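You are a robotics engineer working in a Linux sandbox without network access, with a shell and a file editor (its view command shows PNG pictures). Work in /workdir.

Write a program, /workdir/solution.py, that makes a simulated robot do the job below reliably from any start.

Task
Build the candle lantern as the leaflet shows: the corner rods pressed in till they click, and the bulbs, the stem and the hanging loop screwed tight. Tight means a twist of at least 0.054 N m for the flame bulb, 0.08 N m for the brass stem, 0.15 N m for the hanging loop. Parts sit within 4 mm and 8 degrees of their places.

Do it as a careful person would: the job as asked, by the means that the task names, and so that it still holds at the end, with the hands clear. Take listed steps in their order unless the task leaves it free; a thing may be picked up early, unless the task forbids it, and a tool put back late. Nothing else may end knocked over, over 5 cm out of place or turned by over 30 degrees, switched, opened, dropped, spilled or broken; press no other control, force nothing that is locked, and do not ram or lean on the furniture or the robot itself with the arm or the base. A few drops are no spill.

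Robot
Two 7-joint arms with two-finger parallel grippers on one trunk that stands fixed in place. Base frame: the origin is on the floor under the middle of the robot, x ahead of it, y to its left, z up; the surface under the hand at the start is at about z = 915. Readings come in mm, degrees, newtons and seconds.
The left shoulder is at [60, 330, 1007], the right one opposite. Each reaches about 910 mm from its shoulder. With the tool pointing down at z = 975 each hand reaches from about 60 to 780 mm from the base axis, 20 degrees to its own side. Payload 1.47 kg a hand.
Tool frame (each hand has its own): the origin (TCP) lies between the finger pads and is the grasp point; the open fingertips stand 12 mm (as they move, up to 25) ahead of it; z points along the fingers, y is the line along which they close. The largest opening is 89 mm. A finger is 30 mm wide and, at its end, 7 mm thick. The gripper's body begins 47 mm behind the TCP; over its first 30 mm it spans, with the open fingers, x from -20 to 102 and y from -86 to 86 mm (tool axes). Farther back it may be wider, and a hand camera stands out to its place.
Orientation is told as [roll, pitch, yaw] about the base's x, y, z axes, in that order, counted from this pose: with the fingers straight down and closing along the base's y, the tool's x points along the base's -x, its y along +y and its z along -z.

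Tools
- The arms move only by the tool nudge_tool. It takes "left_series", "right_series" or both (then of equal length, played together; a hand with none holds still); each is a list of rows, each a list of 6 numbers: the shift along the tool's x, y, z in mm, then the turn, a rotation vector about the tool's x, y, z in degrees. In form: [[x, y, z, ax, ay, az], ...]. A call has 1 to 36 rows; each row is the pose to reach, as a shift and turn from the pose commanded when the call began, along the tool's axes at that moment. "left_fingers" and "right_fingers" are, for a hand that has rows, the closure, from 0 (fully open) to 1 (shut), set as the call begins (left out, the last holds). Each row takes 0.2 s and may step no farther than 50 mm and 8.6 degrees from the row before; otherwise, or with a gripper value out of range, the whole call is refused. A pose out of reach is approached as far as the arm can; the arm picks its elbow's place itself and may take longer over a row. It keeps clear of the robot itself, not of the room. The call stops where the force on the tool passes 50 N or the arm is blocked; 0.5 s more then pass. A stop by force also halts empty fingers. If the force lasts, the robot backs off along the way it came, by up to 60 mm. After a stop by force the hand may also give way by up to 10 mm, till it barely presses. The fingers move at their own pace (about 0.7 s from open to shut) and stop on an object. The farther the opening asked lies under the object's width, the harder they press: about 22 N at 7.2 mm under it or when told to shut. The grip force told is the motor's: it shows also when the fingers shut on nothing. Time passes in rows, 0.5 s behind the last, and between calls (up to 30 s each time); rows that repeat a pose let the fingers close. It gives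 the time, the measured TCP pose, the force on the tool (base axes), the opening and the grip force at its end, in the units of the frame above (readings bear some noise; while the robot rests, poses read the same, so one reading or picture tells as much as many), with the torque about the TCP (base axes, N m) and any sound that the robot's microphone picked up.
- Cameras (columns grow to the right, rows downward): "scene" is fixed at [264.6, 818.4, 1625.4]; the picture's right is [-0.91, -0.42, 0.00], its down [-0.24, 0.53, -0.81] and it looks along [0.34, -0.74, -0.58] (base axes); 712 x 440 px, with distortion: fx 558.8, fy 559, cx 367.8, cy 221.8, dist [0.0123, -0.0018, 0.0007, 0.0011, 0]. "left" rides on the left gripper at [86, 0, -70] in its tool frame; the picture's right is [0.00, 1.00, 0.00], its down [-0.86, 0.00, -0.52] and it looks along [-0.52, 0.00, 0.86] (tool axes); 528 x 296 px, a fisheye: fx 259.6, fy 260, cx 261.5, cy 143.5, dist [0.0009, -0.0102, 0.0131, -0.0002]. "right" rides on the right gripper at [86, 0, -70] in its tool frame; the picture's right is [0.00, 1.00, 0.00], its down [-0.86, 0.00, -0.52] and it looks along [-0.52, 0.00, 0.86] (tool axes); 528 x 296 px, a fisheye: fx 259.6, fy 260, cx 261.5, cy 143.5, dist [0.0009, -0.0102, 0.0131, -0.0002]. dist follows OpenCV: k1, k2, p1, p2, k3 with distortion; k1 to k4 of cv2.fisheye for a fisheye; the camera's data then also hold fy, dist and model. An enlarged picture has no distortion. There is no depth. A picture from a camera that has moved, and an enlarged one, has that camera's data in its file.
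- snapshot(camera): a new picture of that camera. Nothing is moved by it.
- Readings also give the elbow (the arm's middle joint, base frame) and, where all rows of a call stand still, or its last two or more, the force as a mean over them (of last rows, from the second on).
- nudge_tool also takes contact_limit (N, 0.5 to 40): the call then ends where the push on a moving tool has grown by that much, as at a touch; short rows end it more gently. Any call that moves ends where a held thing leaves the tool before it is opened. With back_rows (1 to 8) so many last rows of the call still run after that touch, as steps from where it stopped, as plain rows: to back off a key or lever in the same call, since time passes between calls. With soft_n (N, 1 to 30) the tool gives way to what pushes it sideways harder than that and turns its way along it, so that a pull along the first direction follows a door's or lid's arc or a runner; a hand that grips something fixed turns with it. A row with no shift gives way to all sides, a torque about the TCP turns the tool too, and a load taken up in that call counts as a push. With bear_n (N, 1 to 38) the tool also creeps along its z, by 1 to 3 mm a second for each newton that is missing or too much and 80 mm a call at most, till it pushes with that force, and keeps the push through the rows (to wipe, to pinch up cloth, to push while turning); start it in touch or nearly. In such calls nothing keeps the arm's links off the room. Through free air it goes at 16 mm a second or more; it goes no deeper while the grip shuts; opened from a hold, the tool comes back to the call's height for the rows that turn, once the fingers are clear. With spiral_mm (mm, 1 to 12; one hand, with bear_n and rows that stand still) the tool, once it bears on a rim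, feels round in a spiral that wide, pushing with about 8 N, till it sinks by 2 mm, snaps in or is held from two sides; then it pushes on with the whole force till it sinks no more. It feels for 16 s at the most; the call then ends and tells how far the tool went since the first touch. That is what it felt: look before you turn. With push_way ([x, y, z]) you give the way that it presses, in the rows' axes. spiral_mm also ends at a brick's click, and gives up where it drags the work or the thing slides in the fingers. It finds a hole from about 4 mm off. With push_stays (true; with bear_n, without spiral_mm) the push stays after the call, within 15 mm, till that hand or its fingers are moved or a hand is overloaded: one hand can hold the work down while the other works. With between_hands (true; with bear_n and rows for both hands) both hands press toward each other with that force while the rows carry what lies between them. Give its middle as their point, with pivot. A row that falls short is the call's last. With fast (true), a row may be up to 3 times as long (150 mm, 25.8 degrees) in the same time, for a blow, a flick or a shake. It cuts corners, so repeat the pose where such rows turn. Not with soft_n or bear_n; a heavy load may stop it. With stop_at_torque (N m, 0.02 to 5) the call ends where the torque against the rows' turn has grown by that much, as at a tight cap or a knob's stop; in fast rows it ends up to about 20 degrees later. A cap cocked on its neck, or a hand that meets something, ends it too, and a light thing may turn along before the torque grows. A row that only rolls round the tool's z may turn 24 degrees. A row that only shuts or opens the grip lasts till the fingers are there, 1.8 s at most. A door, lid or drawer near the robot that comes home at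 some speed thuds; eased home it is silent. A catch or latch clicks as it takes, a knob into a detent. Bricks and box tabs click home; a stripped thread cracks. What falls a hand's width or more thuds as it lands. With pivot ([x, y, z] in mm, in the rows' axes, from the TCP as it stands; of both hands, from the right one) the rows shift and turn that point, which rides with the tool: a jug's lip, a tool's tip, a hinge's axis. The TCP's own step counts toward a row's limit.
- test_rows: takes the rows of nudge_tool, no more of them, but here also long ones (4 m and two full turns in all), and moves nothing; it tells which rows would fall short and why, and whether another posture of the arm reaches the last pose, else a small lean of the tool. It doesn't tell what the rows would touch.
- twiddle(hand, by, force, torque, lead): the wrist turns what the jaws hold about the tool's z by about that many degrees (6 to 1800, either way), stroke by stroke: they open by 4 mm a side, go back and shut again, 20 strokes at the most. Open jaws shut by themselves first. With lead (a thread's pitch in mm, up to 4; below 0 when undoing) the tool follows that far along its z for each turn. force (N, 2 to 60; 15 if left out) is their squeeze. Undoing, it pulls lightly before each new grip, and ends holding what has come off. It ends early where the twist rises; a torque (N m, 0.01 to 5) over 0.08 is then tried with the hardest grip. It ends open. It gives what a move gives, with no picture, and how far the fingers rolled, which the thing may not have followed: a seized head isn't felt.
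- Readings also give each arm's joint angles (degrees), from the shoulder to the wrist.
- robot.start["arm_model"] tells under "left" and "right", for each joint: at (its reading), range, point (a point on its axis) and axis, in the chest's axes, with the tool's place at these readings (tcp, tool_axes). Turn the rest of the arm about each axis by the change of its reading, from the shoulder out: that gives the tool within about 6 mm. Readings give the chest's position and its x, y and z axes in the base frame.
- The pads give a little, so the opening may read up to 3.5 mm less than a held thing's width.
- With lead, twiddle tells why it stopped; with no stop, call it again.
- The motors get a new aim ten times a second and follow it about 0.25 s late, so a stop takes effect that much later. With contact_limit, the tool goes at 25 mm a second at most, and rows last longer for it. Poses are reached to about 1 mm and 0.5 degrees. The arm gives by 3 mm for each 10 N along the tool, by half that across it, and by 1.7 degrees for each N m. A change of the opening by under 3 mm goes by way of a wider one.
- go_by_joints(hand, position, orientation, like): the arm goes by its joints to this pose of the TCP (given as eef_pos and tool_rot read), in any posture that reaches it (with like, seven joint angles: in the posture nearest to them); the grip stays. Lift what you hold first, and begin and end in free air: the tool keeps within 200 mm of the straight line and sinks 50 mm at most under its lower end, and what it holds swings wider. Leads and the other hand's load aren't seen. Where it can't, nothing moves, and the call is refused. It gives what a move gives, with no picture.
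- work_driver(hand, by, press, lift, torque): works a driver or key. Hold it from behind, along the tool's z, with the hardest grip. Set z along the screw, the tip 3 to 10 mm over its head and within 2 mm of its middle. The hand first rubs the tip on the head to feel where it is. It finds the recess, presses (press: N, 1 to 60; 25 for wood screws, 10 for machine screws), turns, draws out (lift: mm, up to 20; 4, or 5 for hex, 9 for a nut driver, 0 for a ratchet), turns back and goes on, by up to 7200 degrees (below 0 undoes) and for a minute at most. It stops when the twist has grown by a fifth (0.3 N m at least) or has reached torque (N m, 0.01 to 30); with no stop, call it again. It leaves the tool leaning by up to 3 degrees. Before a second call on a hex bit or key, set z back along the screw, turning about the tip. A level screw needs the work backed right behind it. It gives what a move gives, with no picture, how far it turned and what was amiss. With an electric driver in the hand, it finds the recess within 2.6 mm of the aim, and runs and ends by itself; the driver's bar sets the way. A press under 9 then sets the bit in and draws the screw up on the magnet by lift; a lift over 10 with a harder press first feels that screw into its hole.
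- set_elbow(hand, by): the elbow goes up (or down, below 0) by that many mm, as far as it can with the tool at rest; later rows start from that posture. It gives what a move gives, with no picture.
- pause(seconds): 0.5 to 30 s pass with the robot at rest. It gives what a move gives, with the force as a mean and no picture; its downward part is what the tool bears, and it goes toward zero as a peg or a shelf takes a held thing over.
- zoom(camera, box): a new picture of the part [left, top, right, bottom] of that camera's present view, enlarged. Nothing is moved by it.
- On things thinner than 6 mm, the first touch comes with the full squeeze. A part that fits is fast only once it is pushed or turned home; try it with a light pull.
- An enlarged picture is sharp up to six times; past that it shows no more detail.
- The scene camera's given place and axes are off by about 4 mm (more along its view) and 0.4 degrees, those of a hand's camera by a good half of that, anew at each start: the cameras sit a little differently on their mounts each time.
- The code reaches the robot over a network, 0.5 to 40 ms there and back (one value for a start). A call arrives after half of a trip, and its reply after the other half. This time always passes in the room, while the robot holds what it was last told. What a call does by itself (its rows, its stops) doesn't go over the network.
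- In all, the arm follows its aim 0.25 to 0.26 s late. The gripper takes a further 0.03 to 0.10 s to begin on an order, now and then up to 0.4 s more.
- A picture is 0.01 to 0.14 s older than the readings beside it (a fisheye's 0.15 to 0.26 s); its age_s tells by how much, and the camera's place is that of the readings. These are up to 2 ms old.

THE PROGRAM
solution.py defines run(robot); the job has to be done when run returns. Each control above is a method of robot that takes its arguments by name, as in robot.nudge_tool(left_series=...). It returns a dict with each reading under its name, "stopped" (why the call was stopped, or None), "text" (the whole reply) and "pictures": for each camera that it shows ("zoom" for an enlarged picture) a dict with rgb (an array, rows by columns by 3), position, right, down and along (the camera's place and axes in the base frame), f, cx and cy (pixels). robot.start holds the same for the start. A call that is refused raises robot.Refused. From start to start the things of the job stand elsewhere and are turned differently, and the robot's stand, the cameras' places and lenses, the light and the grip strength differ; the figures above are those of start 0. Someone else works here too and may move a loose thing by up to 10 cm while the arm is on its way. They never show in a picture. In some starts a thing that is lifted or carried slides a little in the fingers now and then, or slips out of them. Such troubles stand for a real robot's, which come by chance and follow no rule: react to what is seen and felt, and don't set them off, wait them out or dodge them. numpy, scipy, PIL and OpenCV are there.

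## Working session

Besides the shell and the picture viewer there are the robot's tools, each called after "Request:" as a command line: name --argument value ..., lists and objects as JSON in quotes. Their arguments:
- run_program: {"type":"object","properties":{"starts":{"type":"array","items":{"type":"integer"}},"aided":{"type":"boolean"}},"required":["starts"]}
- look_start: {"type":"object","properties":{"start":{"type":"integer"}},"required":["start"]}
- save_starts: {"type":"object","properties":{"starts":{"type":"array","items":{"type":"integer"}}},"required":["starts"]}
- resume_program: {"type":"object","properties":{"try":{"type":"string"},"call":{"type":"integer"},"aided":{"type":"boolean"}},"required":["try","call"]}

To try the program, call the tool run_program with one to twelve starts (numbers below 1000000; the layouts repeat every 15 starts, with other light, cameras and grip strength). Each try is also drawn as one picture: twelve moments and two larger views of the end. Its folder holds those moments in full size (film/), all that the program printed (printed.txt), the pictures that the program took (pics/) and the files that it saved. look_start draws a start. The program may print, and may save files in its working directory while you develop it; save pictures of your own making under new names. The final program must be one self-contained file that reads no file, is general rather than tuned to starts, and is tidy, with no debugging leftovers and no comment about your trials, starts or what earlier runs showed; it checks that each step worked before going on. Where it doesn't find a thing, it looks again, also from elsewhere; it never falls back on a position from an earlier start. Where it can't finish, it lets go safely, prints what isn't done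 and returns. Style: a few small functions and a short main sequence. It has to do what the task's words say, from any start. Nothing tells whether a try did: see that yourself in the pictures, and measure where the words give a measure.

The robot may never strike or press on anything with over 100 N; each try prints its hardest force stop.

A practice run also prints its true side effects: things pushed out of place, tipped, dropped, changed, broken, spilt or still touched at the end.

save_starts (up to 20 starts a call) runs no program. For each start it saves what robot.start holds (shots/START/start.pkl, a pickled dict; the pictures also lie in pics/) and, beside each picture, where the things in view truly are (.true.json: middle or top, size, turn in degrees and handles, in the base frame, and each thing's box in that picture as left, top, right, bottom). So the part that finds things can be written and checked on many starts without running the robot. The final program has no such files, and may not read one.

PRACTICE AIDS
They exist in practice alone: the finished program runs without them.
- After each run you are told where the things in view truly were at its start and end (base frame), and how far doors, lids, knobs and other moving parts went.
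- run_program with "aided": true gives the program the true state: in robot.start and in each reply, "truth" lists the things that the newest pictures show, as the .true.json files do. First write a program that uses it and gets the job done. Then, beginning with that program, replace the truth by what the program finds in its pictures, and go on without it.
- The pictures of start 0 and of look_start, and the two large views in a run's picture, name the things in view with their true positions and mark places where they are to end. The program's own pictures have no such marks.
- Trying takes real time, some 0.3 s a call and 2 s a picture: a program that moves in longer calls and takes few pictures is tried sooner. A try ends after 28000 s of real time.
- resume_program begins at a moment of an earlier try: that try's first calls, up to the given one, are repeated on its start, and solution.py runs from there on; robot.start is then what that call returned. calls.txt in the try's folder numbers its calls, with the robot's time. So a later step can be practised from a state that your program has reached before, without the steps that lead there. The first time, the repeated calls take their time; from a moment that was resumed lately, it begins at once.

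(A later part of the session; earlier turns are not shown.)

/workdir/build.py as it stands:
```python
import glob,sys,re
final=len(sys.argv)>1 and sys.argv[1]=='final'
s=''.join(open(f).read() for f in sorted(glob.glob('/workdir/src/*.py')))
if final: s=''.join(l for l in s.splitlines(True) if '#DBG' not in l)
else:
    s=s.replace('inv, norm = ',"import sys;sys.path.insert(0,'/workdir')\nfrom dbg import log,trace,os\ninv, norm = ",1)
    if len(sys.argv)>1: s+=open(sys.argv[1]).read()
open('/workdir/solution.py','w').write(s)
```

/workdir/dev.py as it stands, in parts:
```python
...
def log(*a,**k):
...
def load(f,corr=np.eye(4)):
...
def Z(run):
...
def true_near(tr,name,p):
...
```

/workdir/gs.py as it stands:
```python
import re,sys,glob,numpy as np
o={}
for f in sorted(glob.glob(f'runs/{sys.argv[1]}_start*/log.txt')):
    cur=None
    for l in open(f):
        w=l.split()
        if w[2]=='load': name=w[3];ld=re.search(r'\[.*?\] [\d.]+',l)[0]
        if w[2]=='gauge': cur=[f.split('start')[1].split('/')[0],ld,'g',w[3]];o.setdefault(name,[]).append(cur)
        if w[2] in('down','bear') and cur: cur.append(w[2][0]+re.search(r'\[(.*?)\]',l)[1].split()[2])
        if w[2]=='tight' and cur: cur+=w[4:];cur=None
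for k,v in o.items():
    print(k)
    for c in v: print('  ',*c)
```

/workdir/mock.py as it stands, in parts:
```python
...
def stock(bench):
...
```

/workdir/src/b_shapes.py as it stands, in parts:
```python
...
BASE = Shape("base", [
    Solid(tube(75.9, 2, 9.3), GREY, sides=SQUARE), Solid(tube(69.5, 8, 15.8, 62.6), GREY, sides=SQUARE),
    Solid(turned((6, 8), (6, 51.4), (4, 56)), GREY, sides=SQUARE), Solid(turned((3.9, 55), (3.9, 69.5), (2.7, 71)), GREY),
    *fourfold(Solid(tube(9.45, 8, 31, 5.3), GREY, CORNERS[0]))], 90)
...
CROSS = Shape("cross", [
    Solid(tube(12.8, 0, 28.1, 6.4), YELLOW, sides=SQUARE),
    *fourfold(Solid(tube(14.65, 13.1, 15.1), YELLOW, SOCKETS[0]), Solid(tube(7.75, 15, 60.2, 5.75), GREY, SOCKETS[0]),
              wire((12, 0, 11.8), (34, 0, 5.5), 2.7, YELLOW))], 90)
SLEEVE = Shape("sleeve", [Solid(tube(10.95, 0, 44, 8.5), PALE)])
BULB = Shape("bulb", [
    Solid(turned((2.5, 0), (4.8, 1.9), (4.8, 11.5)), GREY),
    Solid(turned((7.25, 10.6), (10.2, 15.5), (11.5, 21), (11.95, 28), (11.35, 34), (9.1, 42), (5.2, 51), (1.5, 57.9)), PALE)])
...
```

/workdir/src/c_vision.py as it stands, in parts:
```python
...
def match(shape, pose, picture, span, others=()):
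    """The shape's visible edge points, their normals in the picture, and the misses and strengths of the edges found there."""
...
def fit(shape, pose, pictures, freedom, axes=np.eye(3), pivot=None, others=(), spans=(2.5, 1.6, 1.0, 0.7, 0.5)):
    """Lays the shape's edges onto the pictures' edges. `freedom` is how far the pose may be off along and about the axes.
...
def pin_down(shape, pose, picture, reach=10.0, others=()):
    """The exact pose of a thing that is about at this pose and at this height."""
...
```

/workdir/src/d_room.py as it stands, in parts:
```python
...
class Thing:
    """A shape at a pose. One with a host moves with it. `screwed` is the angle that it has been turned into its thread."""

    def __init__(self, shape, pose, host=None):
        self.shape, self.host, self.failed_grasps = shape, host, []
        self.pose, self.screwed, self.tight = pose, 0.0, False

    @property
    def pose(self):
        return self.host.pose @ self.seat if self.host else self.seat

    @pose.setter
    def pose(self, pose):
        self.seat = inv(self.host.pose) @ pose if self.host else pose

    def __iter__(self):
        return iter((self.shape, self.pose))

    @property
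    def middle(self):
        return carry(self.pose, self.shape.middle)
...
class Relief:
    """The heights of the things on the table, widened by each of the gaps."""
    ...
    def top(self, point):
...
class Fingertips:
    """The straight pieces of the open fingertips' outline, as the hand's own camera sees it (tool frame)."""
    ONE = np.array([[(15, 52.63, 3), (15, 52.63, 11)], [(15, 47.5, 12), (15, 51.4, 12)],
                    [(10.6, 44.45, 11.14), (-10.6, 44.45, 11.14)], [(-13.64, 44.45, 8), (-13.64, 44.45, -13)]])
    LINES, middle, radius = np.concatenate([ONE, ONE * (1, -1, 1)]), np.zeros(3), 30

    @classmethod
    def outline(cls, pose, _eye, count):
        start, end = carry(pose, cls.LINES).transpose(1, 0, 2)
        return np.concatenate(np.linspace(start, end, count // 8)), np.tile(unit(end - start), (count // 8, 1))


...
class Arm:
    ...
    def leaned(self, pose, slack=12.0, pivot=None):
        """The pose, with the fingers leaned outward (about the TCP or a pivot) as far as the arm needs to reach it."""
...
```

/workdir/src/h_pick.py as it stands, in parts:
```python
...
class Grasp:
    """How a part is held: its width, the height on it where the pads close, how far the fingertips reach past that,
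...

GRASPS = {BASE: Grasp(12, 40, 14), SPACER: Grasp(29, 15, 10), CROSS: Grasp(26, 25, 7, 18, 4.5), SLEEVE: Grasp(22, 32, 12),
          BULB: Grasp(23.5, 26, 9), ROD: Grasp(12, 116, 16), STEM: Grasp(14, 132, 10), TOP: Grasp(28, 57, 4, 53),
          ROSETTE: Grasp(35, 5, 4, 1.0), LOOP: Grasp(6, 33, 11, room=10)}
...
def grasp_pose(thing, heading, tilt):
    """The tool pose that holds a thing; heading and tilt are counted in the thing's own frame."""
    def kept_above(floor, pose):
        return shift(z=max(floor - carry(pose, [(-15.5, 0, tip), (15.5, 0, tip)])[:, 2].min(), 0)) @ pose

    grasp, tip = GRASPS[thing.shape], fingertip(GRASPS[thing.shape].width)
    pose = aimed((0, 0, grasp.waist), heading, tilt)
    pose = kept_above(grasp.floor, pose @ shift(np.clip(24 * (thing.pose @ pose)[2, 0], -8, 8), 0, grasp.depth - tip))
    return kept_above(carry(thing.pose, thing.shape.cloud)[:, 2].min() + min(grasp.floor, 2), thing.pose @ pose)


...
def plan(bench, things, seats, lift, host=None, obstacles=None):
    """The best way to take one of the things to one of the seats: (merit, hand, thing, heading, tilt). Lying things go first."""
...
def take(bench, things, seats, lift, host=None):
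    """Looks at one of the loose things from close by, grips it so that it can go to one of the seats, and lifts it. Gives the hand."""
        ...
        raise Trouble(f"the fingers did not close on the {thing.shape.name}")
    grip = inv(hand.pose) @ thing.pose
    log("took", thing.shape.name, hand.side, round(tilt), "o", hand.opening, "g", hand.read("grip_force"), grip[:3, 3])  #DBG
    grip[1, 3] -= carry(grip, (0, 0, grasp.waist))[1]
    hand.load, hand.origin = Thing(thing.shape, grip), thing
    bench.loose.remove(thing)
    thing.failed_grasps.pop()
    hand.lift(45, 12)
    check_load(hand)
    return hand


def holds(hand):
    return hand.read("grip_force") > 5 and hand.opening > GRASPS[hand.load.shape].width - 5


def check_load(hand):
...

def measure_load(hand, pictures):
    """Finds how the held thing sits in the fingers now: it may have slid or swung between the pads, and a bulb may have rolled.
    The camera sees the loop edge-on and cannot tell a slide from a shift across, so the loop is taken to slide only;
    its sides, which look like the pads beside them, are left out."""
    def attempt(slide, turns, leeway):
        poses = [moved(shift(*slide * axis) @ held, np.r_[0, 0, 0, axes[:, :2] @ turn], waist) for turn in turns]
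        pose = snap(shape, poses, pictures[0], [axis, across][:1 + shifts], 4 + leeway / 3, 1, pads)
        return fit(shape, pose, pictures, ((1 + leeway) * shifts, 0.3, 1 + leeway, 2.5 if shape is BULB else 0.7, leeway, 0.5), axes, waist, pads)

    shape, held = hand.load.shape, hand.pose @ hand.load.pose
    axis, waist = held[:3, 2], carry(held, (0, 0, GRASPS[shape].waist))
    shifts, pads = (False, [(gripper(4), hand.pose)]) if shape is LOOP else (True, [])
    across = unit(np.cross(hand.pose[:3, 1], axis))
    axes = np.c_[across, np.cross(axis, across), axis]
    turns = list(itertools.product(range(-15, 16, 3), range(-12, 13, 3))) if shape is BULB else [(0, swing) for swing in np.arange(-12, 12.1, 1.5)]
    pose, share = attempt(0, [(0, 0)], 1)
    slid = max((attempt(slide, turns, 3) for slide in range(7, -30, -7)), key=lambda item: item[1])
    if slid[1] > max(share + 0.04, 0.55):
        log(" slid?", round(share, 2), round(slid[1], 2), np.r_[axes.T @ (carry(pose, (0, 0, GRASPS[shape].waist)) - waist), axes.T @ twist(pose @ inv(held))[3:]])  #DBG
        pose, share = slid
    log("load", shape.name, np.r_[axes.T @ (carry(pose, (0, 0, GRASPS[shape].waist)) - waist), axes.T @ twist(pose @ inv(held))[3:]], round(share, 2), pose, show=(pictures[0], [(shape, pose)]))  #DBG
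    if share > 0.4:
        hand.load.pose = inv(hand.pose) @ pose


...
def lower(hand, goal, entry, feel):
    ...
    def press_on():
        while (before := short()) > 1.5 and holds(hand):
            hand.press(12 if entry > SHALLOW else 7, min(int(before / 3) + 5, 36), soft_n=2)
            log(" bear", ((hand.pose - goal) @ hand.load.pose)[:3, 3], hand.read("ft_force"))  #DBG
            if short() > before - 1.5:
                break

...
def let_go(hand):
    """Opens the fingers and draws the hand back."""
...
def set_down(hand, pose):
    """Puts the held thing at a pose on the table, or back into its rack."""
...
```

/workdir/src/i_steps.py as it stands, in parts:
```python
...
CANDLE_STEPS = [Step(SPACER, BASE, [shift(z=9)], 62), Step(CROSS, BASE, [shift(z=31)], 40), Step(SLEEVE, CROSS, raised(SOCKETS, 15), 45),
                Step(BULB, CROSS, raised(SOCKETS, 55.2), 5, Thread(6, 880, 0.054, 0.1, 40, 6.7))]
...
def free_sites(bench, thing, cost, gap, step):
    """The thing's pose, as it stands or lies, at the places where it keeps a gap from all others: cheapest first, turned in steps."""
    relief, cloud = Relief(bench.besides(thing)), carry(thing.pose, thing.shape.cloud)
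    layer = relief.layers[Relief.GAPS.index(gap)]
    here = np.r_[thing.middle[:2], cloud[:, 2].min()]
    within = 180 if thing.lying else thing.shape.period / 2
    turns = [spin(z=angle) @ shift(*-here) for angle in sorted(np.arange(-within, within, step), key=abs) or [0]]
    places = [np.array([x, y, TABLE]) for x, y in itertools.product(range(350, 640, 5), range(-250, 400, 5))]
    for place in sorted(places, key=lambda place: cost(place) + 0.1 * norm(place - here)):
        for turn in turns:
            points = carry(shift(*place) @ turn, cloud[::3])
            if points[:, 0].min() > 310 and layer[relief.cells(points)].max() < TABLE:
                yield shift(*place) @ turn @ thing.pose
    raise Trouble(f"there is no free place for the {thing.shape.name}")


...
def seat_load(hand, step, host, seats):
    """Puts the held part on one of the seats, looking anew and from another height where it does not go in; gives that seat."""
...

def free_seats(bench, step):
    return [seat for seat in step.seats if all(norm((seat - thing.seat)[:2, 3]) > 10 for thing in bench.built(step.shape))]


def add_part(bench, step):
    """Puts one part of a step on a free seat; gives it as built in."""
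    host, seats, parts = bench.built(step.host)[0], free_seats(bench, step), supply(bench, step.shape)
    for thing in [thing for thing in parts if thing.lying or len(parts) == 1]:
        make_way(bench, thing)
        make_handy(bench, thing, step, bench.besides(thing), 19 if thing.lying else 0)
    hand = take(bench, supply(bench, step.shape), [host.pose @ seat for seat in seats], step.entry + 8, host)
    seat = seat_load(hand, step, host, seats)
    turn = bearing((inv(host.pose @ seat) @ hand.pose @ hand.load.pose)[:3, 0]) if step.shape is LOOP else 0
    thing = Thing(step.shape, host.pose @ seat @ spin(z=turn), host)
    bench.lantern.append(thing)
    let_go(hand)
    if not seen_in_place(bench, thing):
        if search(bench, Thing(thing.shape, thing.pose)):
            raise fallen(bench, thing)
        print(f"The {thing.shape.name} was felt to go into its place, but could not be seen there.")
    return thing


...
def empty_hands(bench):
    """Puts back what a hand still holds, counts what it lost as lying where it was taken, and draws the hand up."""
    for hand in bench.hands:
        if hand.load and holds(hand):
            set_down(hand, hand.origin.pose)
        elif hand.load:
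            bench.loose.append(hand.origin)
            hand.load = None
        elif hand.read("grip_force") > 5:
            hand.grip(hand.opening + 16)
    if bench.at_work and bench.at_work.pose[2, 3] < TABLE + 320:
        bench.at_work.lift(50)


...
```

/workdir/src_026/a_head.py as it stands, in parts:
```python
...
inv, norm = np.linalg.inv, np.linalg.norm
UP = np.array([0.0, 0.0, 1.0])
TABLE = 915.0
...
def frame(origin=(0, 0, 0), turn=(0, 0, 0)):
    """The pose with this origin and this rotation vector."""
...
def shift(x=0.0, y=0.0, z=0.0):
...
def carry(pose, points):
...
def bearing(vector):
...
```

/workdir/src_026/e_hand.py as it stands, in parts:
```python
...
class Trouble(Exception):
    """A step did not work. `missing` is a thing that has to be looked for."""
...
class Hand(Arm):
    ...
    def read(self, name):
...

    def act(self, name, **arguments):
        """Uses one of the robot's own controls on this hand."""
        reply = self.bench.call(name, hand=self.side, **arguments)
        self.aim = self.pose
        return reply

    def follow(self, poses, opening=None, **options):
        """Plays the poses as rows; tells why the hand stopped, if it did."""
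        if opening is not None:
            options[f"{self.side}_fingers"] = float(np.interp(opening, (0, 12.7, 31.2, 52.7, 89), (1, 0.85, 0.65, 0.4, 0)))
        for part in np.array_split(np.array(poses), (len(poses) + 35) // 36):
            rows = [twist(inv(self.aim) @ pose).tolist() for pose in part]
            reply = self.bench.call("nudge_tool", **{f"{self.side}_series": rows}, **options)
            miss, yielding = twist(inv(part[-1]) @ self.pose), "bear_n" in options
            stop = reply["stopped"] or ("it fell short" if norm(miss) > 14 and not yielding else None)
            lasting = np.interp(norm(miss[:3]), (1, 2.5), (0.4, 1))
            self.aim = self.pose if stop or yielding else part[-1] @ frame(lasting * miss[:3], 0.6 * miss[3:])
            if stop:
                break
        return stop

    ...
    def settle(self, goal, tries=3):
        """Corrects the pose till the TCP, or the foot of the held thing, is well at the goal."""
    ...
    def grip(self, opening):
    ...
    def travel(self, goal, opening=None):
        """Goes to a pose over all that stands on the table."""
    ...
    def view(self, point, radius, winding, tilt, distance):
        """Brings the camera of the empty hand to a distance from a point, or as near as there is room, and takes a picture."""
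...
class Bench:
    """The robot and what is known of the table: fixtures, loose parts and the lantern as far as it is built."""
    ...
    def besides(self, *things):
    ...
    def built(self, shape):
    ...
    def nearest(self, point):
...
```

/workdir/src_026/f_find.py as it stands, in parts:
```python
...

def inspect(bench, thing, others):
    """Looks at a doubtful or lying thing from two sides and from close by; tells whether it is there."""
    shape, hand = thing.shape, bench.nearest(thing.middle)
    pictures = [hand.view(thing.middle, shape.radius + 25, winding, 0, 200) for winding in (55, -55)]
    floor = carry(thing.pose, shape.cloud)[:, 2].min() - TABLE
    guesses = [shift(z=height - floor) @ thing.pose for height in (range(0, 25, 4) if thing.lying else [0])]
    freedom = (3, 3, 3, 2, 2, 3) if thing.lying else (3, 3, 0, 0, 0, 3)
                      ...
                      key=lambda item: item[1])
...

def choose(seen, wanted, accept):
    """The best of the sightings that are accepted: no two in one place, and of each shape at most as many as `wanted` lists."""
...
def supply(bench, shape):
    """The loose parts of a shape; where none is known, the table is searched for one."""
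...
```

```bash
cd /workdir; grep -H "slipped out\|left the tool" runs/*/log.txt runs/*/printed.txt 2>/dev/null | grep -v 024_start56 | cut -c1-170 | sort -u | head -40; echo; sed -n 97,108p runs/028_start120/trace.txt | cut -c1-250; echo; sed -n 479,484p runs/028_start127/trace.txt | cut -c1-250; sed -n '/^480 /,+12p' runs/028_start127/log.txt | cut -c1-200; echo;  grep -H "^[0-9]* [0-9]*s load" runs/02[5-8]*/log.txt | awk '{s=$0; match(s,/\[[^]]*\]/); split(substr(s,RSTART+1,RLENGTH-2),a," "); if (a[3]<-2.8||a[3]>2.8) print}' | cut -c1-150
```

```text
runs/010_start4/printed.txt:dev.Trouble: the left hand was stopped on its way: stopped in row 1 (left hand): the held thing left the tool; the commanded pose is now the m
runs/019_start2/log.txt:94 198s TROUBLE the cross slipped out of the fingers
runs/024_start54/log.txt:441 870s TROUBLE the stem slipped out of the fingers
runs/024_start54/printed.txt:Trying again: the stem slipped out of the fingers.
runs/025_start64/log.txt:76 143s TROUBLE the cross slipped out of the fingers
runs/025_start64/log.txt:77 144s    ! nudge_tool stopped in row 2 (left hand): the held thing left the tool; the commanded pose is now the measured one
runs/025_start64/printed.txt:Trying again: the cross slipped out of the fingers.
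runs/028_start120/log.txt:106 193s    ! nudge_tool stopped in row 1 (left hand): the held thing left the tool; the commanded pose is now the measured one
runs/028_start120/log.txt:107 194s    ! nudge_tool stopped in row 1 (left hand): the held thing left the tool; the commanded pose is now the measured one
runs/028_start120/log.txt:108 197s TROUBLE the cross slipped out of the fingers
runs/028_start120/printed.txt:Trying again: the cross slipped out of the fingers.
runs/028_start127/log.txt:482 1031s    ! nudge_tool stopped in row 7 (left hand): the held thing left the tool; the commanded pose is now the measured one
runs/028_start127/log.txt:482 1031s TROUBLE the left hand was stopped on its way: stopped in row 7 (left hand): the held thing left the tool; the commanded pose is now th
runs/028_start127/printed.txt:Trying again: the left hand was stopped on its way: stopped in row 7 (left hand): the held thing left the tool; the commanded pose is now th

97 183.6 nudge_tool left rows=10 {'contact_limit': 5} p=[677.0, 362.1, 957.7] r=[0.3, -0.1, 162.6] F=[0.5, -0.2, -0.8] M=[-0.01, 0.03, 0.0] o=35.1 g=0.2 J=[-0.9, 30.2, -3.0, 77.3, 1.9, 72.7, -21.5] 
98 184.7 nudge_tool left rows=2 {'left_fingers': 0.8143243243243243} p=[676.9, 362.1, 957.7] r=[0.3, -0.1, 162.6] F=[-0.3, -0.6, 0.6] M=[-0.02, -0.02, 0.0] o=26.1 g=20.2 J=[-0.9, 30.2, -3.0, 77.3, 1.9, 72.7, -21.5] 
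99 186.0 nudge_tool left rows=4 {} p=[676.3, 362.1, 1003.0] r=[0.4, -0.1, 162.6] F=[-0.4, 0.6, -2.7] M=[0.0, 0.01, -0.03] o=26.1 g=20.3 J=[-1.1, 29.9, -2.9, 70.4, 1.8, 80.0, -21.4] 
100 188.6 nudge_tool left rows=10 {} p=[533.3, 126.4, 1049.8] r=[0.1, -0.4, 126.7] F=[-0.4, -0.2, -2.7] M=[0.03, 0.0, 0.0] o=26.1 g=19.9 J=[13.9, 7.5, 10.2, 94.3, -1.5, 78.7, -28.9] 
101 188.6 zoom left rows=0 {'camera': 'left', 'box': [76, 27, 446, 296]} p=[533.3, 126.4, 1049.8] r=[0.1, -0.4, 126.7] F=[-0.4, -0.2, -2.7] M=[0.03, 0.0, 0.0] o=26.1 g=19.9 J=[13.9, 7.5, 10.2, 94.3, -1.5, 78.7, -28.9] 
102 188.6 zoom left rows=0 {'camera': 'left', 'box': [119, 8, 402, 290]} p=[533.3, 126.4, 1049.8] r=[0.1, -0.4, 126.7] F=[-0.4, -0.2, -2.7] M=[0.03, 0.0, 0.0] o=26.1 g=19.9 J=[13.9, 7.5, 10.2, 94.3, -1.5, 78.7, -28.9] 
103 190.7 nudge_tool left rows=1 {} p=[535.6, 122.8, 1036.7] r=[0.1, -0.4, 126.7] F=[-0.7, 0.5, -2.8] M=[0.0, 0.0, 0.0] o=26.1 g=20.1 J=[14.1, 8.2, 10.3, 95.6, -1.7, 76.7, -28.5] 
104 191.4 nudge_tool left rows=1 {} p=[535.7, 122.9, 1036.8] r=[0.1, -0.4, 126.8] F=[0.5, 0.9, -3.6] M=[-0.03, -0.03, 0.0] o=26.1 g=20.2 J=[14.1, 8.2, 10.3, 95.5, -1.7, 76.8, -28.5] 
105 192.1 nudge_tool left rows=1 {} p=[535.7, 123.2, 1036.8] r=[0.3, 0.3, 126.8] F=[0.8, -0.9, -2.6] M=[0.0, -0.01, -0.01] o=26.1 g=20.5 J=[13.9, 7.8, 10.2, 96.2, -1.1, 76.0, -29.0] 
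106 193.4 nudge_tool left rows=1 {} p=[535.6, 124.4, 1039.1] r=[0.1, -0.4, 126.4] F=[0.5, 1.2, 0.2] M=[-0.02, 0.01, 0.0] o=16.8 g=0.1 J=[14.0, 8.1, 10.3, 95.3, -1.6, 77.1, -29.0] stopped in row 1 (left hand): the held thing left the tool; the command
107 194.1 nudge_tool left rows=1 {} p=[535.5, 124.5, 1039.0] r=[0.1, -0.4, 126.4] F=[1.4, 0.1, -0.4] M=[0.02, -0.02, 0.01] o=16.8 g=0.0 J=[14.0, 8.1, 10.3, 95.3, -1.6, 77.1, -29.0] stopped in row 1 (left hand): the held thing left the tool; the comma
108 196.7 nudge_tool left rows=10 {'contact_limit': 5.0} p=[535.5, 123.6, 999.4] r=[0.1, -0.5, 126.4] F=[-0.1, 0.5, 0.5] M=[-0.02, -0.02, -0.04] o=16.8 g=0.0 J=[14.0, 8.7, 10.3, 101.1, -1.8, 70.8, -28.8] stopped in row 10 (left hand): touch

479 1026.7 nudge_tool left rows=1 {} p=[451.7, 347.3, 992.3] r=[-0.3, 0.0, 163.7] F=[0.0, 0.0, 0.5] M=[-0.01, 0.01, -0.01] o=44.1 g=0.0 J=[0.0, -15.9, -2.2, 129.2, -0.9, 66.6, -18.0] 
480 1028.0 nudge_tool left rows=2 {'left_fingers': 0.7927027027027027} p=[451.5, 347.3, 993.4] r=[-0.3, 0.0, 163.7] F=[-0.5, 0.4, 0.0] M=[-0.09, 0.03, 0.01] o=28.0 g=24.4 J=[0.0, -16.0, -2.2, 129.0, -1.0, 66.8, -18.0] 
481 1029.4 nudge_tool left rows=4 {} p=[451.6, 348.3, 1036.9] r=[-0.3, 0.1, 163.7] F=[-0.8, 0.3, -3.4] M=[-0.01, 0.0, -0.02] o=28.0 g=24.4 J=[0.0, -17.0, -2.2, 122.8, -0.9, 74.0, -18.1] 
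482 1031.3 nudge_tool left rows=14 {} p=[475.3, 217.5, 1176.6] r=[-0.2, 1.2, 140.5] F=[-0.3, -1.9, 0.4] M=[0.2, -0.06, 0.02] o=18.0 g=0.1 J=[8.4, -6.8, 5.7, 90.0, 1.1, 95.6, -25.3] stopped in row 7 (left hand): the held thing left the tool; the comma
483 1032.5 nudge_tool left rows=3 {} p=[476.3, 221.3, 1224.7] r=[-0.2, 1.2, 140.9] F=[-0.9, 0.4, -0.5] M=[0.01, 0.02, 0.01] o=18.0 g=0.1 J=[8.4, -2.3, 5.8, 76.4, 0.5, 104.6, -24.8] 
484 1035.6 nudge_tool left rows=8 {'left_fingers': 0.31955922865013775} p=[449.1, 348.9, 1029.2] r=[0.1, 0.0, 163.8] F=[0.2, 0.1, 0.3] M=[0.04, 0.0, 0.01] o=60.2 g=0.1 J=[0.0, -17.2, -2.5, 124.3, -0.7, 72.9, -18.4] 
480 1028s took top frame left 0 o 28 g 24.4 [-0.45 -0.69 78.4]
482 1031s    ! nudge_tool stopped in row 7 (left hand): the held thing left the tool; the commanded pose is now the measured one
482 1031s TROUBLE the left hand was stopped on its way: stopped in row 7 (left hand): the held thing left the tool; the commanded pose is now the measured one
483 1032s room top frame 31.7 314.8
483 1032s plan top frame 31.7 left 0 0 <451.4,348.5,0.0 y-16.5 l0.0>
485 1036s locate top frame <458.9,338.7,0.0 y-19.0 l0.0> 0.32 [7.49 -9.78]
485 1036s TROUBLE the top frame is not where it was
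492 1049s large top frame 0.55 0.77 <456.2,331.7,0.0 y-18.9 l0.0>
492 1049s room top frame 31.7 297.4
492 1049s plan top frame 31.6 left 90 0 <456.2,331.7,0.0 y-18.9 l0.0>
496 1058s locate top frame <457.1,333.2,0.0 y-19.0 l0.0> 0.64 [0.84 1.49]
500 1062s  at grasp 0 [0.9 0.4 -0.7]
503 1065s took top frame left 0 o 28.1 g 24.9 [-0.44 -0.48 77.2]

runs/025_start68/log.txt:249 446s load bulb [-2.2 -0.13 3.3 0.31 0.23 0.02] 0.89
runs/026_start69/log.txt:142 262s load sleeve [0.1 -0.01 -2.9 -0.31 -0.08 0] 0.95
runs/026_start69/log.txt:491 1062s load loop [-4.16 0.32 5.41 -0.1 0.56 -0.28] 0.93
runs/026_start71/log.txt:469 1006s load loop [-2.87 -0.13 4.21 0.09 0.38 0.34] 0.83
runs/027_start113/log.txt:387 846s load rod [-0.5 0 -13.3 0.1 -0.95 0.01] 0.89 <631.7,146.7,39.8 y24.7 l0.9>
runs/027_start114/log.txt:132 241s load cross [0.14 -0.01 -6.83 -0.07 0.28 0.02] 0.8 <484.6,-30.6,87.3 y-38.0 l0.6>
runs/027_start114/log.txt:469 1055s load loop [0.03 -0.03 -5.06 -0.11 -0.44 -0.22] 0.81 <484.9,-28.4,260.6 y-38.2 l0.2>
runs/027_start118/log.txt:359 738s load bulb [-3.09 -0.02 9.6 0.38 -7.84 -0.04] 0.66 <485.5,81.7,124.4 y120.1 l8.1>
runs/028_start120/log.txt:102 189s load cross [0.03 -0.01 -5.25 0.11 0.15 0.03] 0.8 <533.1,126.8,86.9 y-53.3 l0.2>
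runs/028_start127/log.txt:143 246s load cross [0.19 -0.01 -4.2 -0.23 0.47 -0.09] 0.82 <511.4,40.6,88.7 y-71.2 l0.5>
```

```bash
cd /workdir; cat > pb.py <<'E'
from dev import *
import dev,types
def state(run,call,N):
    z=[z for z in Z(run) if z[0]<=call][-1] if call>0 else [z for z in Z(run) if z[0]>-call][0]
    class R:
        start=pickle.load(open(f'shots/{N%15}/start.pkl','rb'))
    b=Bench(R);SH={v.name:v for v in vars(dev).values() if isinstance(v,Shape)}
    T=[Thing(SH[n],p) for n,p in z[7]]
    b.fixtures=[t for t in T if t.shape not in GRASPS];rest=[t for t in T if t.shape in GRASPS]
    k=next(i for i,t in enumerate(rest) if t.shape is BASE)
    b.loose,b.lantern=rest[:k],rest[k:]
    base=b.lantern[0];cross=b.built(CROSS)[0]
    for t in b.lantern[1:]:
        p=t.pose;t.host=cross if t.shape in(SLEEVE,BULB) else base;t.pose=p
    return b
if __name__=='__main__':
  for run,call,N in (('028_start123',271,123),('028_start126',260,126),('028_start126',-280,126)):
    b=state(run,call,N);t=b.stock(BULB)[0];host=b.built(CROSS)[0];seats=[host.pose@s for s in free_seats(b,CANDLE_STEPS[3])]
    low=carry(t.pose,BULB.cloud)[:,2].min()-915
    print(run,t.middle,'low',low)
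    for dz in (0,-low-1,-low):
        u=Thing(BULB,shift(z=dz)@t.pose);o=b.besides(t)
        print(round(dz,1),'seat',plan(b,[u],seats,13,host,o)[0],'self',plan(b,[u],[u.pose],45,None,o)[0],'no loose',plan(b,[u],[u.pose],45,None,b.fixtures+b.lantern)[0])
E
python3 pb.py
```

```text
028_start123 [ 335.4  -363.71  923.73] low -3.090549106894173
0 seat -1.0 self -1.0 no loose -1.0
2.1 seat 15.379919831491833 self 18.17025055789511 no loose 18.17025055789511
3.1 seat 15.379919831491833 self 18.17025055789511 no loose 18.17025055789511
028_start126 [478.29 183.95 924.24] low -2.5844194152091404
0 seat -1.0 self -1.0 no loose -1.0
1.6 seat -1.0 self -1.0 no loose 20.66250589069336
2.6 seat -1.0 self -1.0 no loose 20.66250589069336
028_start126 [478.35 183.76 924.25] low -2.5986019762749493
0 seat -1.0 self -1.0 no loose -1.0
1.6 seat -1.0 self -1.0 no loose 20.662925932112728
2.6 seat -1.0 self -1.0 no loose 20.662925932112728
```

```bash
cd /workdir; cat > off.py <<'E'
from dev import *
import collections
O=collections.defaultdict(list)
for run in sorted(os.listdir('runs')):
    if not run.startswith('027'): continue
    zs={z[0]:z for z in Z(run)};loc=[]
    for l in open(f'runs/{run}/log.txt'):
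        m=re.match(r'(\d+) \d+s (locate|host) ([a-z ]+) <([-\d.]+),([-\d.]+),([-\d.]+) y([-\d.]+) l([\d.]+)> ([\d.]+)',l)
        if m and float(m[8])<5 and float(m[9])>.6:
            z=zs[int(m[1])];p=np.array([float(m[4]),float(m[5]),915+float(m[6])]);t=true_near(z[5],m[3],p)
            if t and norm(np.array(t['centre'])[:2]-p[:2])<6 and z[2][2,2]<-.98:
                d=np.r_[np.array(t['centre'])[:2]-p[:2],0];O[m[2],m[3]].append(z[2][:3,:3].T@d);loc.append((z[1],z[2][:3,:3].T@d))
    print(run,*[(s,np.median([d for k,d in loc if k==s],0)) for s in('left','right')])
for k,v in O.items(): print(k,len(v),np.median(v,0),np.std(v,0))
print(t)
E
python3 off.py
```

```text
027_start105 ('left', array([-0.48, -0.32, -0.  ])) ('right', array([-0.53,  0.11, -0.  ]))
027_start107 ('left', array([-1.18,  0.08, -0.  ])) ('right', array([-1.24,  0.22,  0.  ]))
027_start108 ('left', array([-0.2 ,  0.34,  0.  ])) ('right', array([-0.9 , -0.01,  0.  ]))
027_start111 ('left', array([-0.86, -0.03,  0.  ])) ('right', array([-0.55,  0.09, -0.  ]))
027_start113 ('left', array([-0.61, -0.15,  0.  ])) ('right', array([0.02, 0.27, 0.  ]))
027_start114 ('left', array([-1.11,  0.09, -0.  ])) ('right', array([-0.89,  0.2 , -0.  ]))
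027_start115 ('left', array([-0.8 , -0.23,  0.  ])) ('right', array([-0.84, -0.25, -0.  ]))
027_start118 ('left', array([-0.78, -0.4 , -0.  ])) ('right', array([-0.85, -0.61, -0.  ]))
('locate', 'base') 9 [-0.46 -0.    0.  ] [0.59 0.38 0.01]
('locate', 'spacer') 8 [-0.68 -0.22 -0.  ] [0.5  0.36 0.01]
('host', 'base') 92 [-0.77 -0.22 -0.  ] [0.47 0.48 0.04]
('locate', 'cross') 8 [-0.5  -0.13  0.  ] [0.38 0.47 0.01]
('locate', 'sleeve') 25 [-0.69  0.15 -0.  ] [0.31 0.35 0.01]
('host', 'cross') 98 [-0.8  -0.16 -0.  ] [0.4  0.4  0.03]
('locate', 'bulb') 25 [-1.05  0.11 -0.  ] [0.43 0.37 0.02]
('locate', 'rod') 18 [-0.49 -0.11 -0.  ] [1.   0.48 0.11]
('locate', 'top frame') 9 [-0.89 -0.13 -0.  ] [0.49 0.34 0.04]
('locate', 'rosette') 12 [-1.07  0.14  0.  ] [0.37 0.35 0.04]
{'name': 'lantern base', 'centre': [484.0, 35.0, 951.0], 'size': [152.0, 152.0, 71.0], 'yaw': -87.0, 'tilt': 0, 'foot_top_z': [915.0, 986.0]}
```

```bash
cd /workdir; python3 gs.py 028 | cut -c1-220; sed -n '/took loop/,$p' runs/028_start121/log.txt | tail -n +1 | grep -A22 "load loop" | cut -c1-200
```

```text
bulb
   121 [0.43 -0.02 -0.13 0.91 0.54 0.01] 0.91 g -0.71 d-0.12 True 899
   121 [0.3 -0.03 -0.5 -0.25 0.39 -0] 0.87 g -1.64 d1.34 True 899
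   121 [1.07 0.04 -0.4 -0.42 0.37 -0] 0.88 g -0.94 d0.54 True 905
   121 [-0.1 -0.08 -0.23 1.11 0.18 0.01] 0.9 g -0.72 d0.49 True 884
   122 [0.28 0 -0.5 0.93 0.58 0] 0.88 g -1.59 d0.89 True 885
   122 [0.91 0.03 -0.84 -0.02 0.6 0.02] 0.94 g -1.13 d0.39 True 891
   122 [0.75 -0.13 -0.65 2.28 1.2 -0.02] 0.88 g -1.26 d0.54 True 899
   122 [0.33 0.11 -0.48 -0.08 0.24 -0.01] 0.91 g -0.82 d0.94 True 899
   123 [0.21 0.01 -0.33 0.16 0.29 0.02] 0.92 g -1.2 d1.07 True 885
   123 [1.2 0.05 -0.9 -0.23 0.62 -0.01] 0.89 g -1.3 d0.72 True 910
   123 [0.55 0.05 -0.4 -0.28 0.55 0] 0.89 g -0.82 d0.53 True 899
   123 [2.01 0.13 -0.48 -0.54 -0.63 0.08] 0.78 g -2.33 d0.81 True 910
   124 [0.51 0.2 -0.54 -0.81 0.52 -0.01] 0.88 g -0.93 d0.29 True 862
   124 [0.21 0.03 -0.7 -0.25 0.32 -0.01] 0.91 g -1.03 d0.13 True 891
   124 [1.28 -0.11 -1.03 0.71 0.95 0] 0.92 g -1.31 d0.2 True 905
   124 [0.14 0.07 -0.96 -0.75 0.59 -0.04] 0.93 g -0.95 d0.58 True 885
   125 [0.94 -0.05 -0.46 0.15 0.54 0] 0.89 g -1.63 d1.47 True 884
   125 [0.77 -0.06 -0.02 0.54 0.27 -0] 0.9 g -0.21 d0.1 True 898
   125 [0.81 0.14 -0.31 -0.56 0.29 -0] 0.91 g -0.68 d0.48 True 884
   125 [0.55 0.03 -0.8 -0.65 0.71 0.01] 0.92 g -1.13 d0.54 True 891
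   126 [1.19 -0.09 -0.88 0.81 0.42 -0.02] 0.94 g -1.96 d1.29 True 899
   126 [0.56 -0.01 -0.37 0.18 0.77 -0.01] 0.93 g -1.19 d0.43 True 909
   126 [0.47 0.04 -0.74 -0.05 0.55 -0.01] 0.88 g -1.06 d0.72 True 909
   126 [0.05 -0.04 0.47 0.24 0.57 0.03] 0.8 g -0.69 d0.53 True 905
   127 [0.42 -0.14 -1.01 1.38 0.95 0.02] 0.94 g -1.5 d0.42 True 906
   127 [0.37 0.34 -0.23 -4.28 0.31 0.14] 0.96 g -1.81 d0.96 True 905
   127 [0.66 -0.09 -0.68 1.03 0.55 0.01] 0.95 g -0.95 d0.48 True 891
   127 [1.4 -0.02 -0.73 -0.12 0.77 -0.03] 0.93 g -1.25 d0.63 True 911
stem
   121 [-0.36 -0.06 -0.48 0.15 0.18 0] 0.89 g -0.73 d0.26 True 1507
   122 [-0.38 0.04 -0.18 0.24 0.43 0.11] 0.91 g -0.21 d0.01 True 1446
   123 [1.1 0.04 -1.54 -0.04 0.46 0.02] 0.88 g -1.52 d-0.41 True 1439
   124 [-0.76 -0 0.06 0.1 -0.11 0.01] 0.89 g 0.18 d6.98 b6.98 d-0.12 True 1475
   125 [-0.87 0.01 0.11 -0.18 -0.09 0.08] 0.9 g -0 d0.13 True 1435
   126 [0.33 0.03 -1.24 0.17 0.5 0.01] 0.92 g -1.52 d0.28 True 1424
   127 [2.16 0.01 -1.29 -0.3 1.07 -0.02] 0.87 g -1.47 d-0.08 True 1435
loop
   121 [-0 -0 -0.23 0.1 0.16 0.11] 0.85 g -0.22 d5.39 b5.39 d5.29 b5.19 d5.09 b4.99 d5.19 b5.19 d0.39 True 1488.3
   122 [0 0.03 -0.52 0.06 -0.3 -0.04] 0.78 g -0.11 d0.09 True 1553
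   123 [0 -0.06 -0.27 -0.02 -0.48 0.1] 0.84 g 0.54 d-0.21 True 1568.3
   124 [-0.01 0.04 0.08 -0.17 -0.35 -0.02] 0.89 g 0.37 d0.01 True 1535.6
   125 [0 0.07 -0.4 -0.15 -0.22 -0.02] 0.91 g 0 d0 True 1583.3
   126 [0 0.09 -0.37 -0.1 -0.41 -0.04] 0.73 g 0.44 d-0.3 True 1557.9
   127 [0 0.01 -0.57 -0.03 -0.16 -0.03] 0.91 g 0.02 d-0.1 True 1568.8
549 1128s load loop [-0 -0 -0.23 0.1 0.16 0.11] 0.85 <394.3,131.1,265.4 y2.5 l0.2>
549 1128s host base <390.4,135.2,0.0 y2.6 l0.0> 0.65 [0.27 0.37 0.02] local [-0.22 1.43] 0.75
551 1132s  gauge -0.22 [-0.8 0 1]
554 1135s  down [1.17 0.26 5.39] [0.6 0.4 0.3]
555 1137s  bear [1.24 0.1 5.39] [-0.7 0.2 6.4]
556 1138s  peck 1.7 0
558 1140s  down [-0.73 0.16 5.29] [0.8 0.4 0.2]
559 1141s  bear [-0.27 -0.29 5.19] [-0.1 -0.8 6]
560 1142s  peck -1.7 0
563 1145s  down [0.17 -0.64 5.09] [-0.3 0.1 -0.3]
564 1146s  bear [0.13 -0.69 4.99] [0.4 0.6 5.5]
565 1147s  peck 0.85 1.47
567 1149s  down [0.62 0.39 5.19] [-0.6 -0.1 0]
568 1151s  bear [0.59 0.23 5.19] [0.7 1 6.4]
569 1152s  peck -0.85 -1.47
574 1156s  down [0.4 0.54 0.39] [3.3 0.2 0]
577 1158s check loop [0.46 -0.49 0.17 0.24 -0.39 1.15] 0.83
579 1160s host base <390.3,135.2,0.0 y2.6 l0.0> 0.69 [0.1 -1.37 -0.08] local [-0.21 0.26] 0.62
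586 1171s stroke None 0 <389.1,135.6,283.2 y-110.6 l179.8> [-0.8 -3.9 0.8] [-0.02 0 0.02]
592 1185s stroke None 113 <389.1,135.3,282.8 y-110.2 l179.9> [-0.2 0.9 0] [0 0 -0.02]
596 1198s stroke None 293 <389.5,135.4,282.5 y-110.5 l179.9> [-0.1 -0.2 0] [-0.01 -0.03 0]
601 1213s stroke None 473 <389.2,135.1,282.2 y-110.2 l180.0> [0.1 -0.3 -2.2] [0 0.02 0]
606 1227s stroke None 653 <389.0,134.9,281.3 y-110.2 l179.8> [-0.3 -2.8 0.2] [0.01 -0.06 0.06]
```

```bash
cd /workdir; cp -r src src_028; python3 - <<'E'
import re
def sub(f,old,new,n=1):
    s=open(f).read();assert s.count(old)>=1,(f,old);assert n==0 or s.count(old)==n,(f,old,s.count(old));open(f,'w').write(s.replace(old,new))
D,E_,F,H,I='src/d_room.py','src/e_hand.py','src/f_find.py','src/h_pick.py','src/i_steps.py'
sub(D,'''    ONE = np.array([[(15, 52.63, 3), (15, 52.63, 11)], [(15, 47.5, 12), (15, 51.4, 12)],
                    [(10.6, 44.45, 11.14), (-10.6, 44.45, 11.14)], [(-13.64, 44.45, 8), (-13.64, 44.45, -13)]])''',
'''    ONE = np.array([[(14.65, 52.63, 2.3), (14.65, 52.63, 10.3)], [(14.65, 47.5, 11.3), (14.65, 51.4, 11.3)],
                    [(10.25, 44.45, 10.44), (-10.95, 44.45, 10.44)], [(-13.99, 44.45, 7.3), (-13.99, 44.45, -13.7)]])''')
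sub(D,"self.pose, self.screwed, self.tight = pose, 0.0, False","self.pose, self.screwed, self.tight, self.in_the_way = pose, 0.0, False, False")
# slip check in one place
sub(E_,'''    def act(self, name, **arguments):''','''    @property
    def dropped(self):
        """Whether the load has left the fingers."""
        return bool(self.load) and (self.read("grip_force") < 5 or self.opening < GRASPS[self.load.shape].width - 5)

    def act(self, name, **arguments):''')
sub(E_,'''            if stop:
                break
        return stop''','''            if self.dropped:
                raise Trouble(f"the {self.load.shape.name} slipped out of the fingers")
            if stop:
                break
        return stop''')
s=open(H).read()
a=s.index('def holds(hand):');b=s.index('def measure_load');s=s[:a]+s[b:]
s=s.replace('    check_load(hand)\n','').replace(' and holds(hand):',':')
open(H,'w').write(s)
sub(H,"CROSS: Grasp(26, 25, 7, 18, 4.5)","CROSS: Grasp(26, 24, 8, 16, 4.5)")
sub(H,"return kept_above(carry(thing.pose, thing.shape.cloud)[:, 2].min() + min(grasp.floor, 2), thing.pose @ pose)","return kept_above(max(thing.bottom, TABLE) + min(grasp.floor, 2), thing.pose @ pose)")
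sub(D,'''    @property
    def lying(self):''','''    @property
    def bottom(self):
        return carry(self.pose, self.shape.cloud)[:, 2].min()

    @property
    def lying(self):''')
s=open(F).read()
a=s.index('def inspect');b=s.index('def choose')
s=s[:a]+'''def examine(bench, thing, guesses, freedom, others):
    """Looks at a thing from two sides and from close by, and gives it the best pose near the guesses; tells whether it is seen there."""
    shape, hand, middle = thing.shape, bench.nearest(thing.middle), np.mean([carry(guess, thing.shape.middle) for guess in guesses], 0)
    pictures = [hand.view(middle, shape.radius + 30, winding, 0, 200) for winding in (55, -55)]
    thing.pose, share = max((fit(shape, pin_down(shape, guess, pictures[0], 14, others)[0], pictures, freedom, others=others) for guess in guesses),
                            key=lambda item: item[1])
    log("inspect", shape.name, thing.pose, round(thing.bottom - TABLE, 1), round(share, 2), show=(pictures[1], [thing]))  #DBG
    thing.pose = shift(z=max(TABLE - thing.bottom, 0)) @ thing.pose
    return share > 0.55


def inspect(bench, thing, others):
    """Whether a doubtful thing is really there. A lying one may lean on another."""
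    guesses = [shift(z=TABLE + height - thing.bottom) @ thing.pose for height in (range(0, 25, 4) if thing.lying else [0])]
    seen = examine(bench, thing, guesses, (3, 3, 3, 2, 2, 3) if thing.lying else (3, 3, 0, 0, 0, 3), others)
    return seen and thing.bottom < max(Relief(others).top(thing.middle), TABLE) + 12


'''+s[b:]
open(F,'w').write(s)
sub(I,"    here = np.r_[thing.middle[:2], cloud[:, 2].min()]","    here = np.r_[thing.middle[:2], thing.bottom]")
sub(I,'''def free_seats(bench, step):''','''def find_dropped(hand, seats, entry):
    """Looks whether the thing that a hand has just lost has fallen onto the seat below it. It is then to be taken and seated anew."""
    bench, thing, held = hand.bench, hand.origin, hand.pose @ hand.load.pose
    seat = min((seat[:3, 3] for seat in seats), key=lambda seat: norm(seat - held[:3, 3]))
    if norm((seat - held[:3, 3])[:2]) < 20:
        taken_at, thing.pose = thing.pose, held
        bench.loose.append(thing)
        let_go(hand)
        guesses = [frame(seat + height * UP, bearing(held[:3, 0]) * UP) for height in np.arange(0, entry + 4, 4)]
        thing.in_the_way = examine(bench, thing, guesses, (3, 3, 3, 3, 3, 3), bench.besides(thing))
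        thing.pose = thing.pose if thing.in_the_way else taken_at


def free_seats(bench, step):''')
sub(I,'''    hand = take(bench, supply(bench, step.shape), [host.pose @ seat for seat in seats], step.entry + 8, host)
    seat = seat_load(hand, step, host, seats)
''','''    parts, places = supply(bench, step.shape), [host.pose @ seat for seat in seats]
    hand = take(bench, [thing for thing in parts if thing.in_the_way] or parts, places, step.entry + 8, host)
    try:
        seat = seat_load(hand, step, host, seats)
    finally:
        if hand.dropped:
            find_dropped(hand, places, step.entry)
''')
sub(I,'''        if hand.load and holds(hand):
            set_down(hand, hand.origin.pose)
        elif hand.load:
            bench.loose.append(hand.origin)
            hand.load = None
''','''        if hand.dropped:
            bench.loose.append(hand.origin)
            hand.load = None
        elif hand.load:
            set_down(hand, hand.origin.pose)
''')
E
grep -n "holds\|check_load" src/*.py; ls exp; cat exp/$(ls -t exp | head -1) | head -40; ls runs/028_start120 | head -30
```

```text
src/b_shapes.py:34:    def holds(self, points):
src/b_shapes.py:72:            hidden[meets] = np.any([solid.holds(samples).any(1) for solid in self.solids], 0)
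src/e_hand.py:18:    """An arm with its gripper and its camera. `load` is the thing it holds, with its pose in the tool frame, and `origin`
src/h_pick.py:25:    """The tool pose that holds a thing; heading and tilt are counted in the thing's own frame."""
src/i_steps.py:325:    """Puts back what a hand still holds, counts what it lost as lying where it was taken, and draws the hand up."""
small.py

def run(robot):
    import pickle
    bench=Bench(robot);h=bench.hands[0];rng=np.random.default_rng(1);D=[]
    base=[t for t in robot.start['truth'] if t['name'].endswith('base')][0]['centre']
    def go(tag,rows,**k):
        a=h.pose;bench.call("nudge_tool",left_series=[list(map(float,r)) for r in rows],**k)
        p=h.look(np.r_[base[:2],930],90)
        D.append((tag,np.array(rows[-1],float),a,h.pose,p.given,h.read('joint angles')))
    h.slide(aimed((base[0],base[1],1040),-20))
    go('zero',[[0]*6])
    for i in range(25): go('small',[[*rng.normal(0,.7,3),0,0,0]])
    for i in range(6):
        go('up',[[*rng.normal(0,1,2),-8,0,0,0]])
        go('down',[[0,0,4,0,0,0],[0,0,8,0,0,0]],contact_limit=5)
    for i in range(4):
        go('up40',[[0,0,-20,0,0,0],[0,0,-40,0,0,0]])
        go('down40',[[0,0,5*k,0,0,0] for k in range(1,9)],contact_limit=5)
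    pickle.dump((base,D),open('D.pkl','wb'))
calls.txt
film
film.png
log.txt
o061_inspect.jpg
o063_locate.jpg
o077_locate.jpg
o079_locate.jpg
o086_host.jpg
o086_load.jpg
o092_check.jpg
o094_locate.jpg
o102_host.jpg
o102_load.jpg
o111_locate.jpg
o164_locate.jpg
o211_locate.jpg
o266_locate.jpg
o325_locate.jpg
o378_locate.jpg
o439_locate.jpg
pics
printed.txt
solution.py
trace.txt
zooms.pkl
```

```bash
cd /workdir; cat > exp/drop.py <<'E'


PLANS={(600,50):dict.fromkeys('spacer cross sleeve bulb rod stem top rosette loop'.split(),'entry'),
 (616,57):dict.fromkeys('cross top rosette'.split(),'hover'),
 (519,130):dict.fromkeys('cross sleeve bulb rod stem top rosette'.split(),'lift'),
 (654,-26):dict.fromkeys('cross top'.split(),.5),
 (522,114):dict.fromkeys('cross top'.split(),.8),
 (530,119):dict.fromkeys('spacer sleeve bulb rod stem'.split(),'hover'),
 (542,41):dict(cross='entry',top='entry',spacer='lift'),
 (622,30):dict.fromkeys('cross top loop'.split(),'lift')}
PLAN={}
def drop(hand,mode):
    key=hand.load.shape.name.split()[0]
    if PLAN.get(key)!=mode: return
    del PLAN[key];load,hand.load=hand.load,None;w=GRASPS[load.shape].width
    hand.grip(w+6);hand.bench.call('pause',seconds=1.5)
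    r=hand.bench.robot.snapshot(camera=hand.side)
    log('TESTDROP',key,mode,hand.pose@load.pose,[(t['centre'],t['tilt']) for t in r.get('truth',[]) if key in t['name']])
    hand.load=load;hand.grip(max(w-10,0))
_line_up,_lower,_run=line_up,lower,run
def line_up(hand,host,seats,entry,hover):
    drop(hand,'lift')
    part=PLAN.get(hand.load.shape.name.split()[0])
    if isinstance(part,float):
        p=hand.pose@hand.load.pose;d=((host.pose@seats[0])-p)[:3,3]*part
        hand.travel(hand.leaned(shift(d[0],d[1],max(35,(host.pose@seats[0])[2,3]+entry+25-p[2,3]))@hand.pose));drop(hand,part)
    r=_line_up(hand,host,seats,entry,hover);drop(hand,'hover');return r
def lower(hand,goal,entry,feel):
    if PLAN.get(hand.load.shape.name.split()[0])=='entry':
        hand.settle(shift(z=entry+8)@goal,5);drop(hand,'entry')
    return _lower(hand,goal,entry,feel)
def run(robot):
    c=[t for t in robot.start['truth'] if t['name'].endswith('base')][0]['centre']
    PLAN.update(PLANS[min(PLANS,key=lambda k:norm(np.subtract(k,c[:2])))]);log('PLAN',PLAN);_run(robot)
E
python3 build.py; python3 mock.py 026_start70 028_start126 2>&1 | cut -c1-1000; python3 build.py exp/drop.py; python3 -c "import solution"; python3 - <<'E'
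import json,glob
for k in range(8):
    for f in glob.glob(f'/workdir/shots/{k}/pics/*scene*.true.json'):
        d=json.load(open(f));d=d if isinstance(d,list) else d.get('things',d)
        print(k,[t.get('centre') for t in d if t['name'].endswith('base')])
E
```

```text
The lantern is built.
== 70 39 s
base 30.7 left 0 0; set down base <390.0,150.0,-5.9 y-1.2 l0.0> [-0.4 -0.1 0.3]; rosette 27.1 left 330 20; set down rosette <405.0,-90.0,-4.0 y3.7 l0.0> [-0.4 -0.1 0.3]; spacer 32.6 left 345 0; cross 28.2 left 0 0; sleeve 30 right 45 0; sleeve 30 right 15 0; sleeve 29.9 right 0 0; sleeve 21.8 right 15 36; bulb 31 left 300 0; bulb 30.2 left 270 0; bulb 29.8 right 135 0; bulb 23.5 right 15 28; rod 30.8 right 60 0; rod 30.9 right 0 0; rod 30.7 right 60 0; rod 26.7 right 315 12; stem 31.6 right 45 0; top frame 32 left 0 0; rosette 31.3 left 300 0; loop 30.3 left 0 0
The lantern is built.
== 126 50 s
base 30.8 left 0 0; set down base <485.0,35.0,-5.9 y1.3 l0.0> [-0.5 0.2 0.9]; rosette 32.7 left 330 0; set down rosette <505.0,395.0,-4.0 y76.3 l0.0> [-0.5 0.2 0.9]; spacer 29.3 right 30 6; cross 28.3 left 90 0; sleeve 30 right 30 0; sleeve 30 right 15 0; sleeve 28.9 right 150 0; sleeve 23.2 right 15 28; top frame 32.7 left 0 0; set down top frame <425.0,290.0,-3.9 y31.8 l0.0> [-0.5 0.2 0.9]; bulb 19.6 left 359.1 60; set down bulb <517.5,342.9,10.9 y132.7 l96.1> [-0.5 0.2 0.9]; bulb 19.7 left 179.1 -40; bulb 31.4 right 60 0; bulb 30.4 left 315 0; bulb 26.3 right 150 -6; rod 30.7 right 60 0; rod 30.6 right 60 0; rod 30.5 right 60 0; rod 27.8 right 15 6; stem 31.5 right 285 0; top frame 31.8 left 0 0; rosette 30.2 left 285 0; loop 29.9 left 0 0
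0 [[600.0, 50.0, 951.0]]
1 [[616.0, 58.0, 951.0]]
2 [[519.0, 131.0, 951.0]]
3 [[654.0, -26.0, 951.0]]
4 [[522.0, 114.0, 951.0]]
5 [[530.0, 119.0, 951.0]]
6 [[542.0, 40.0, 951.0]]
7 [[622.0, 30.0, 951.0]]
```

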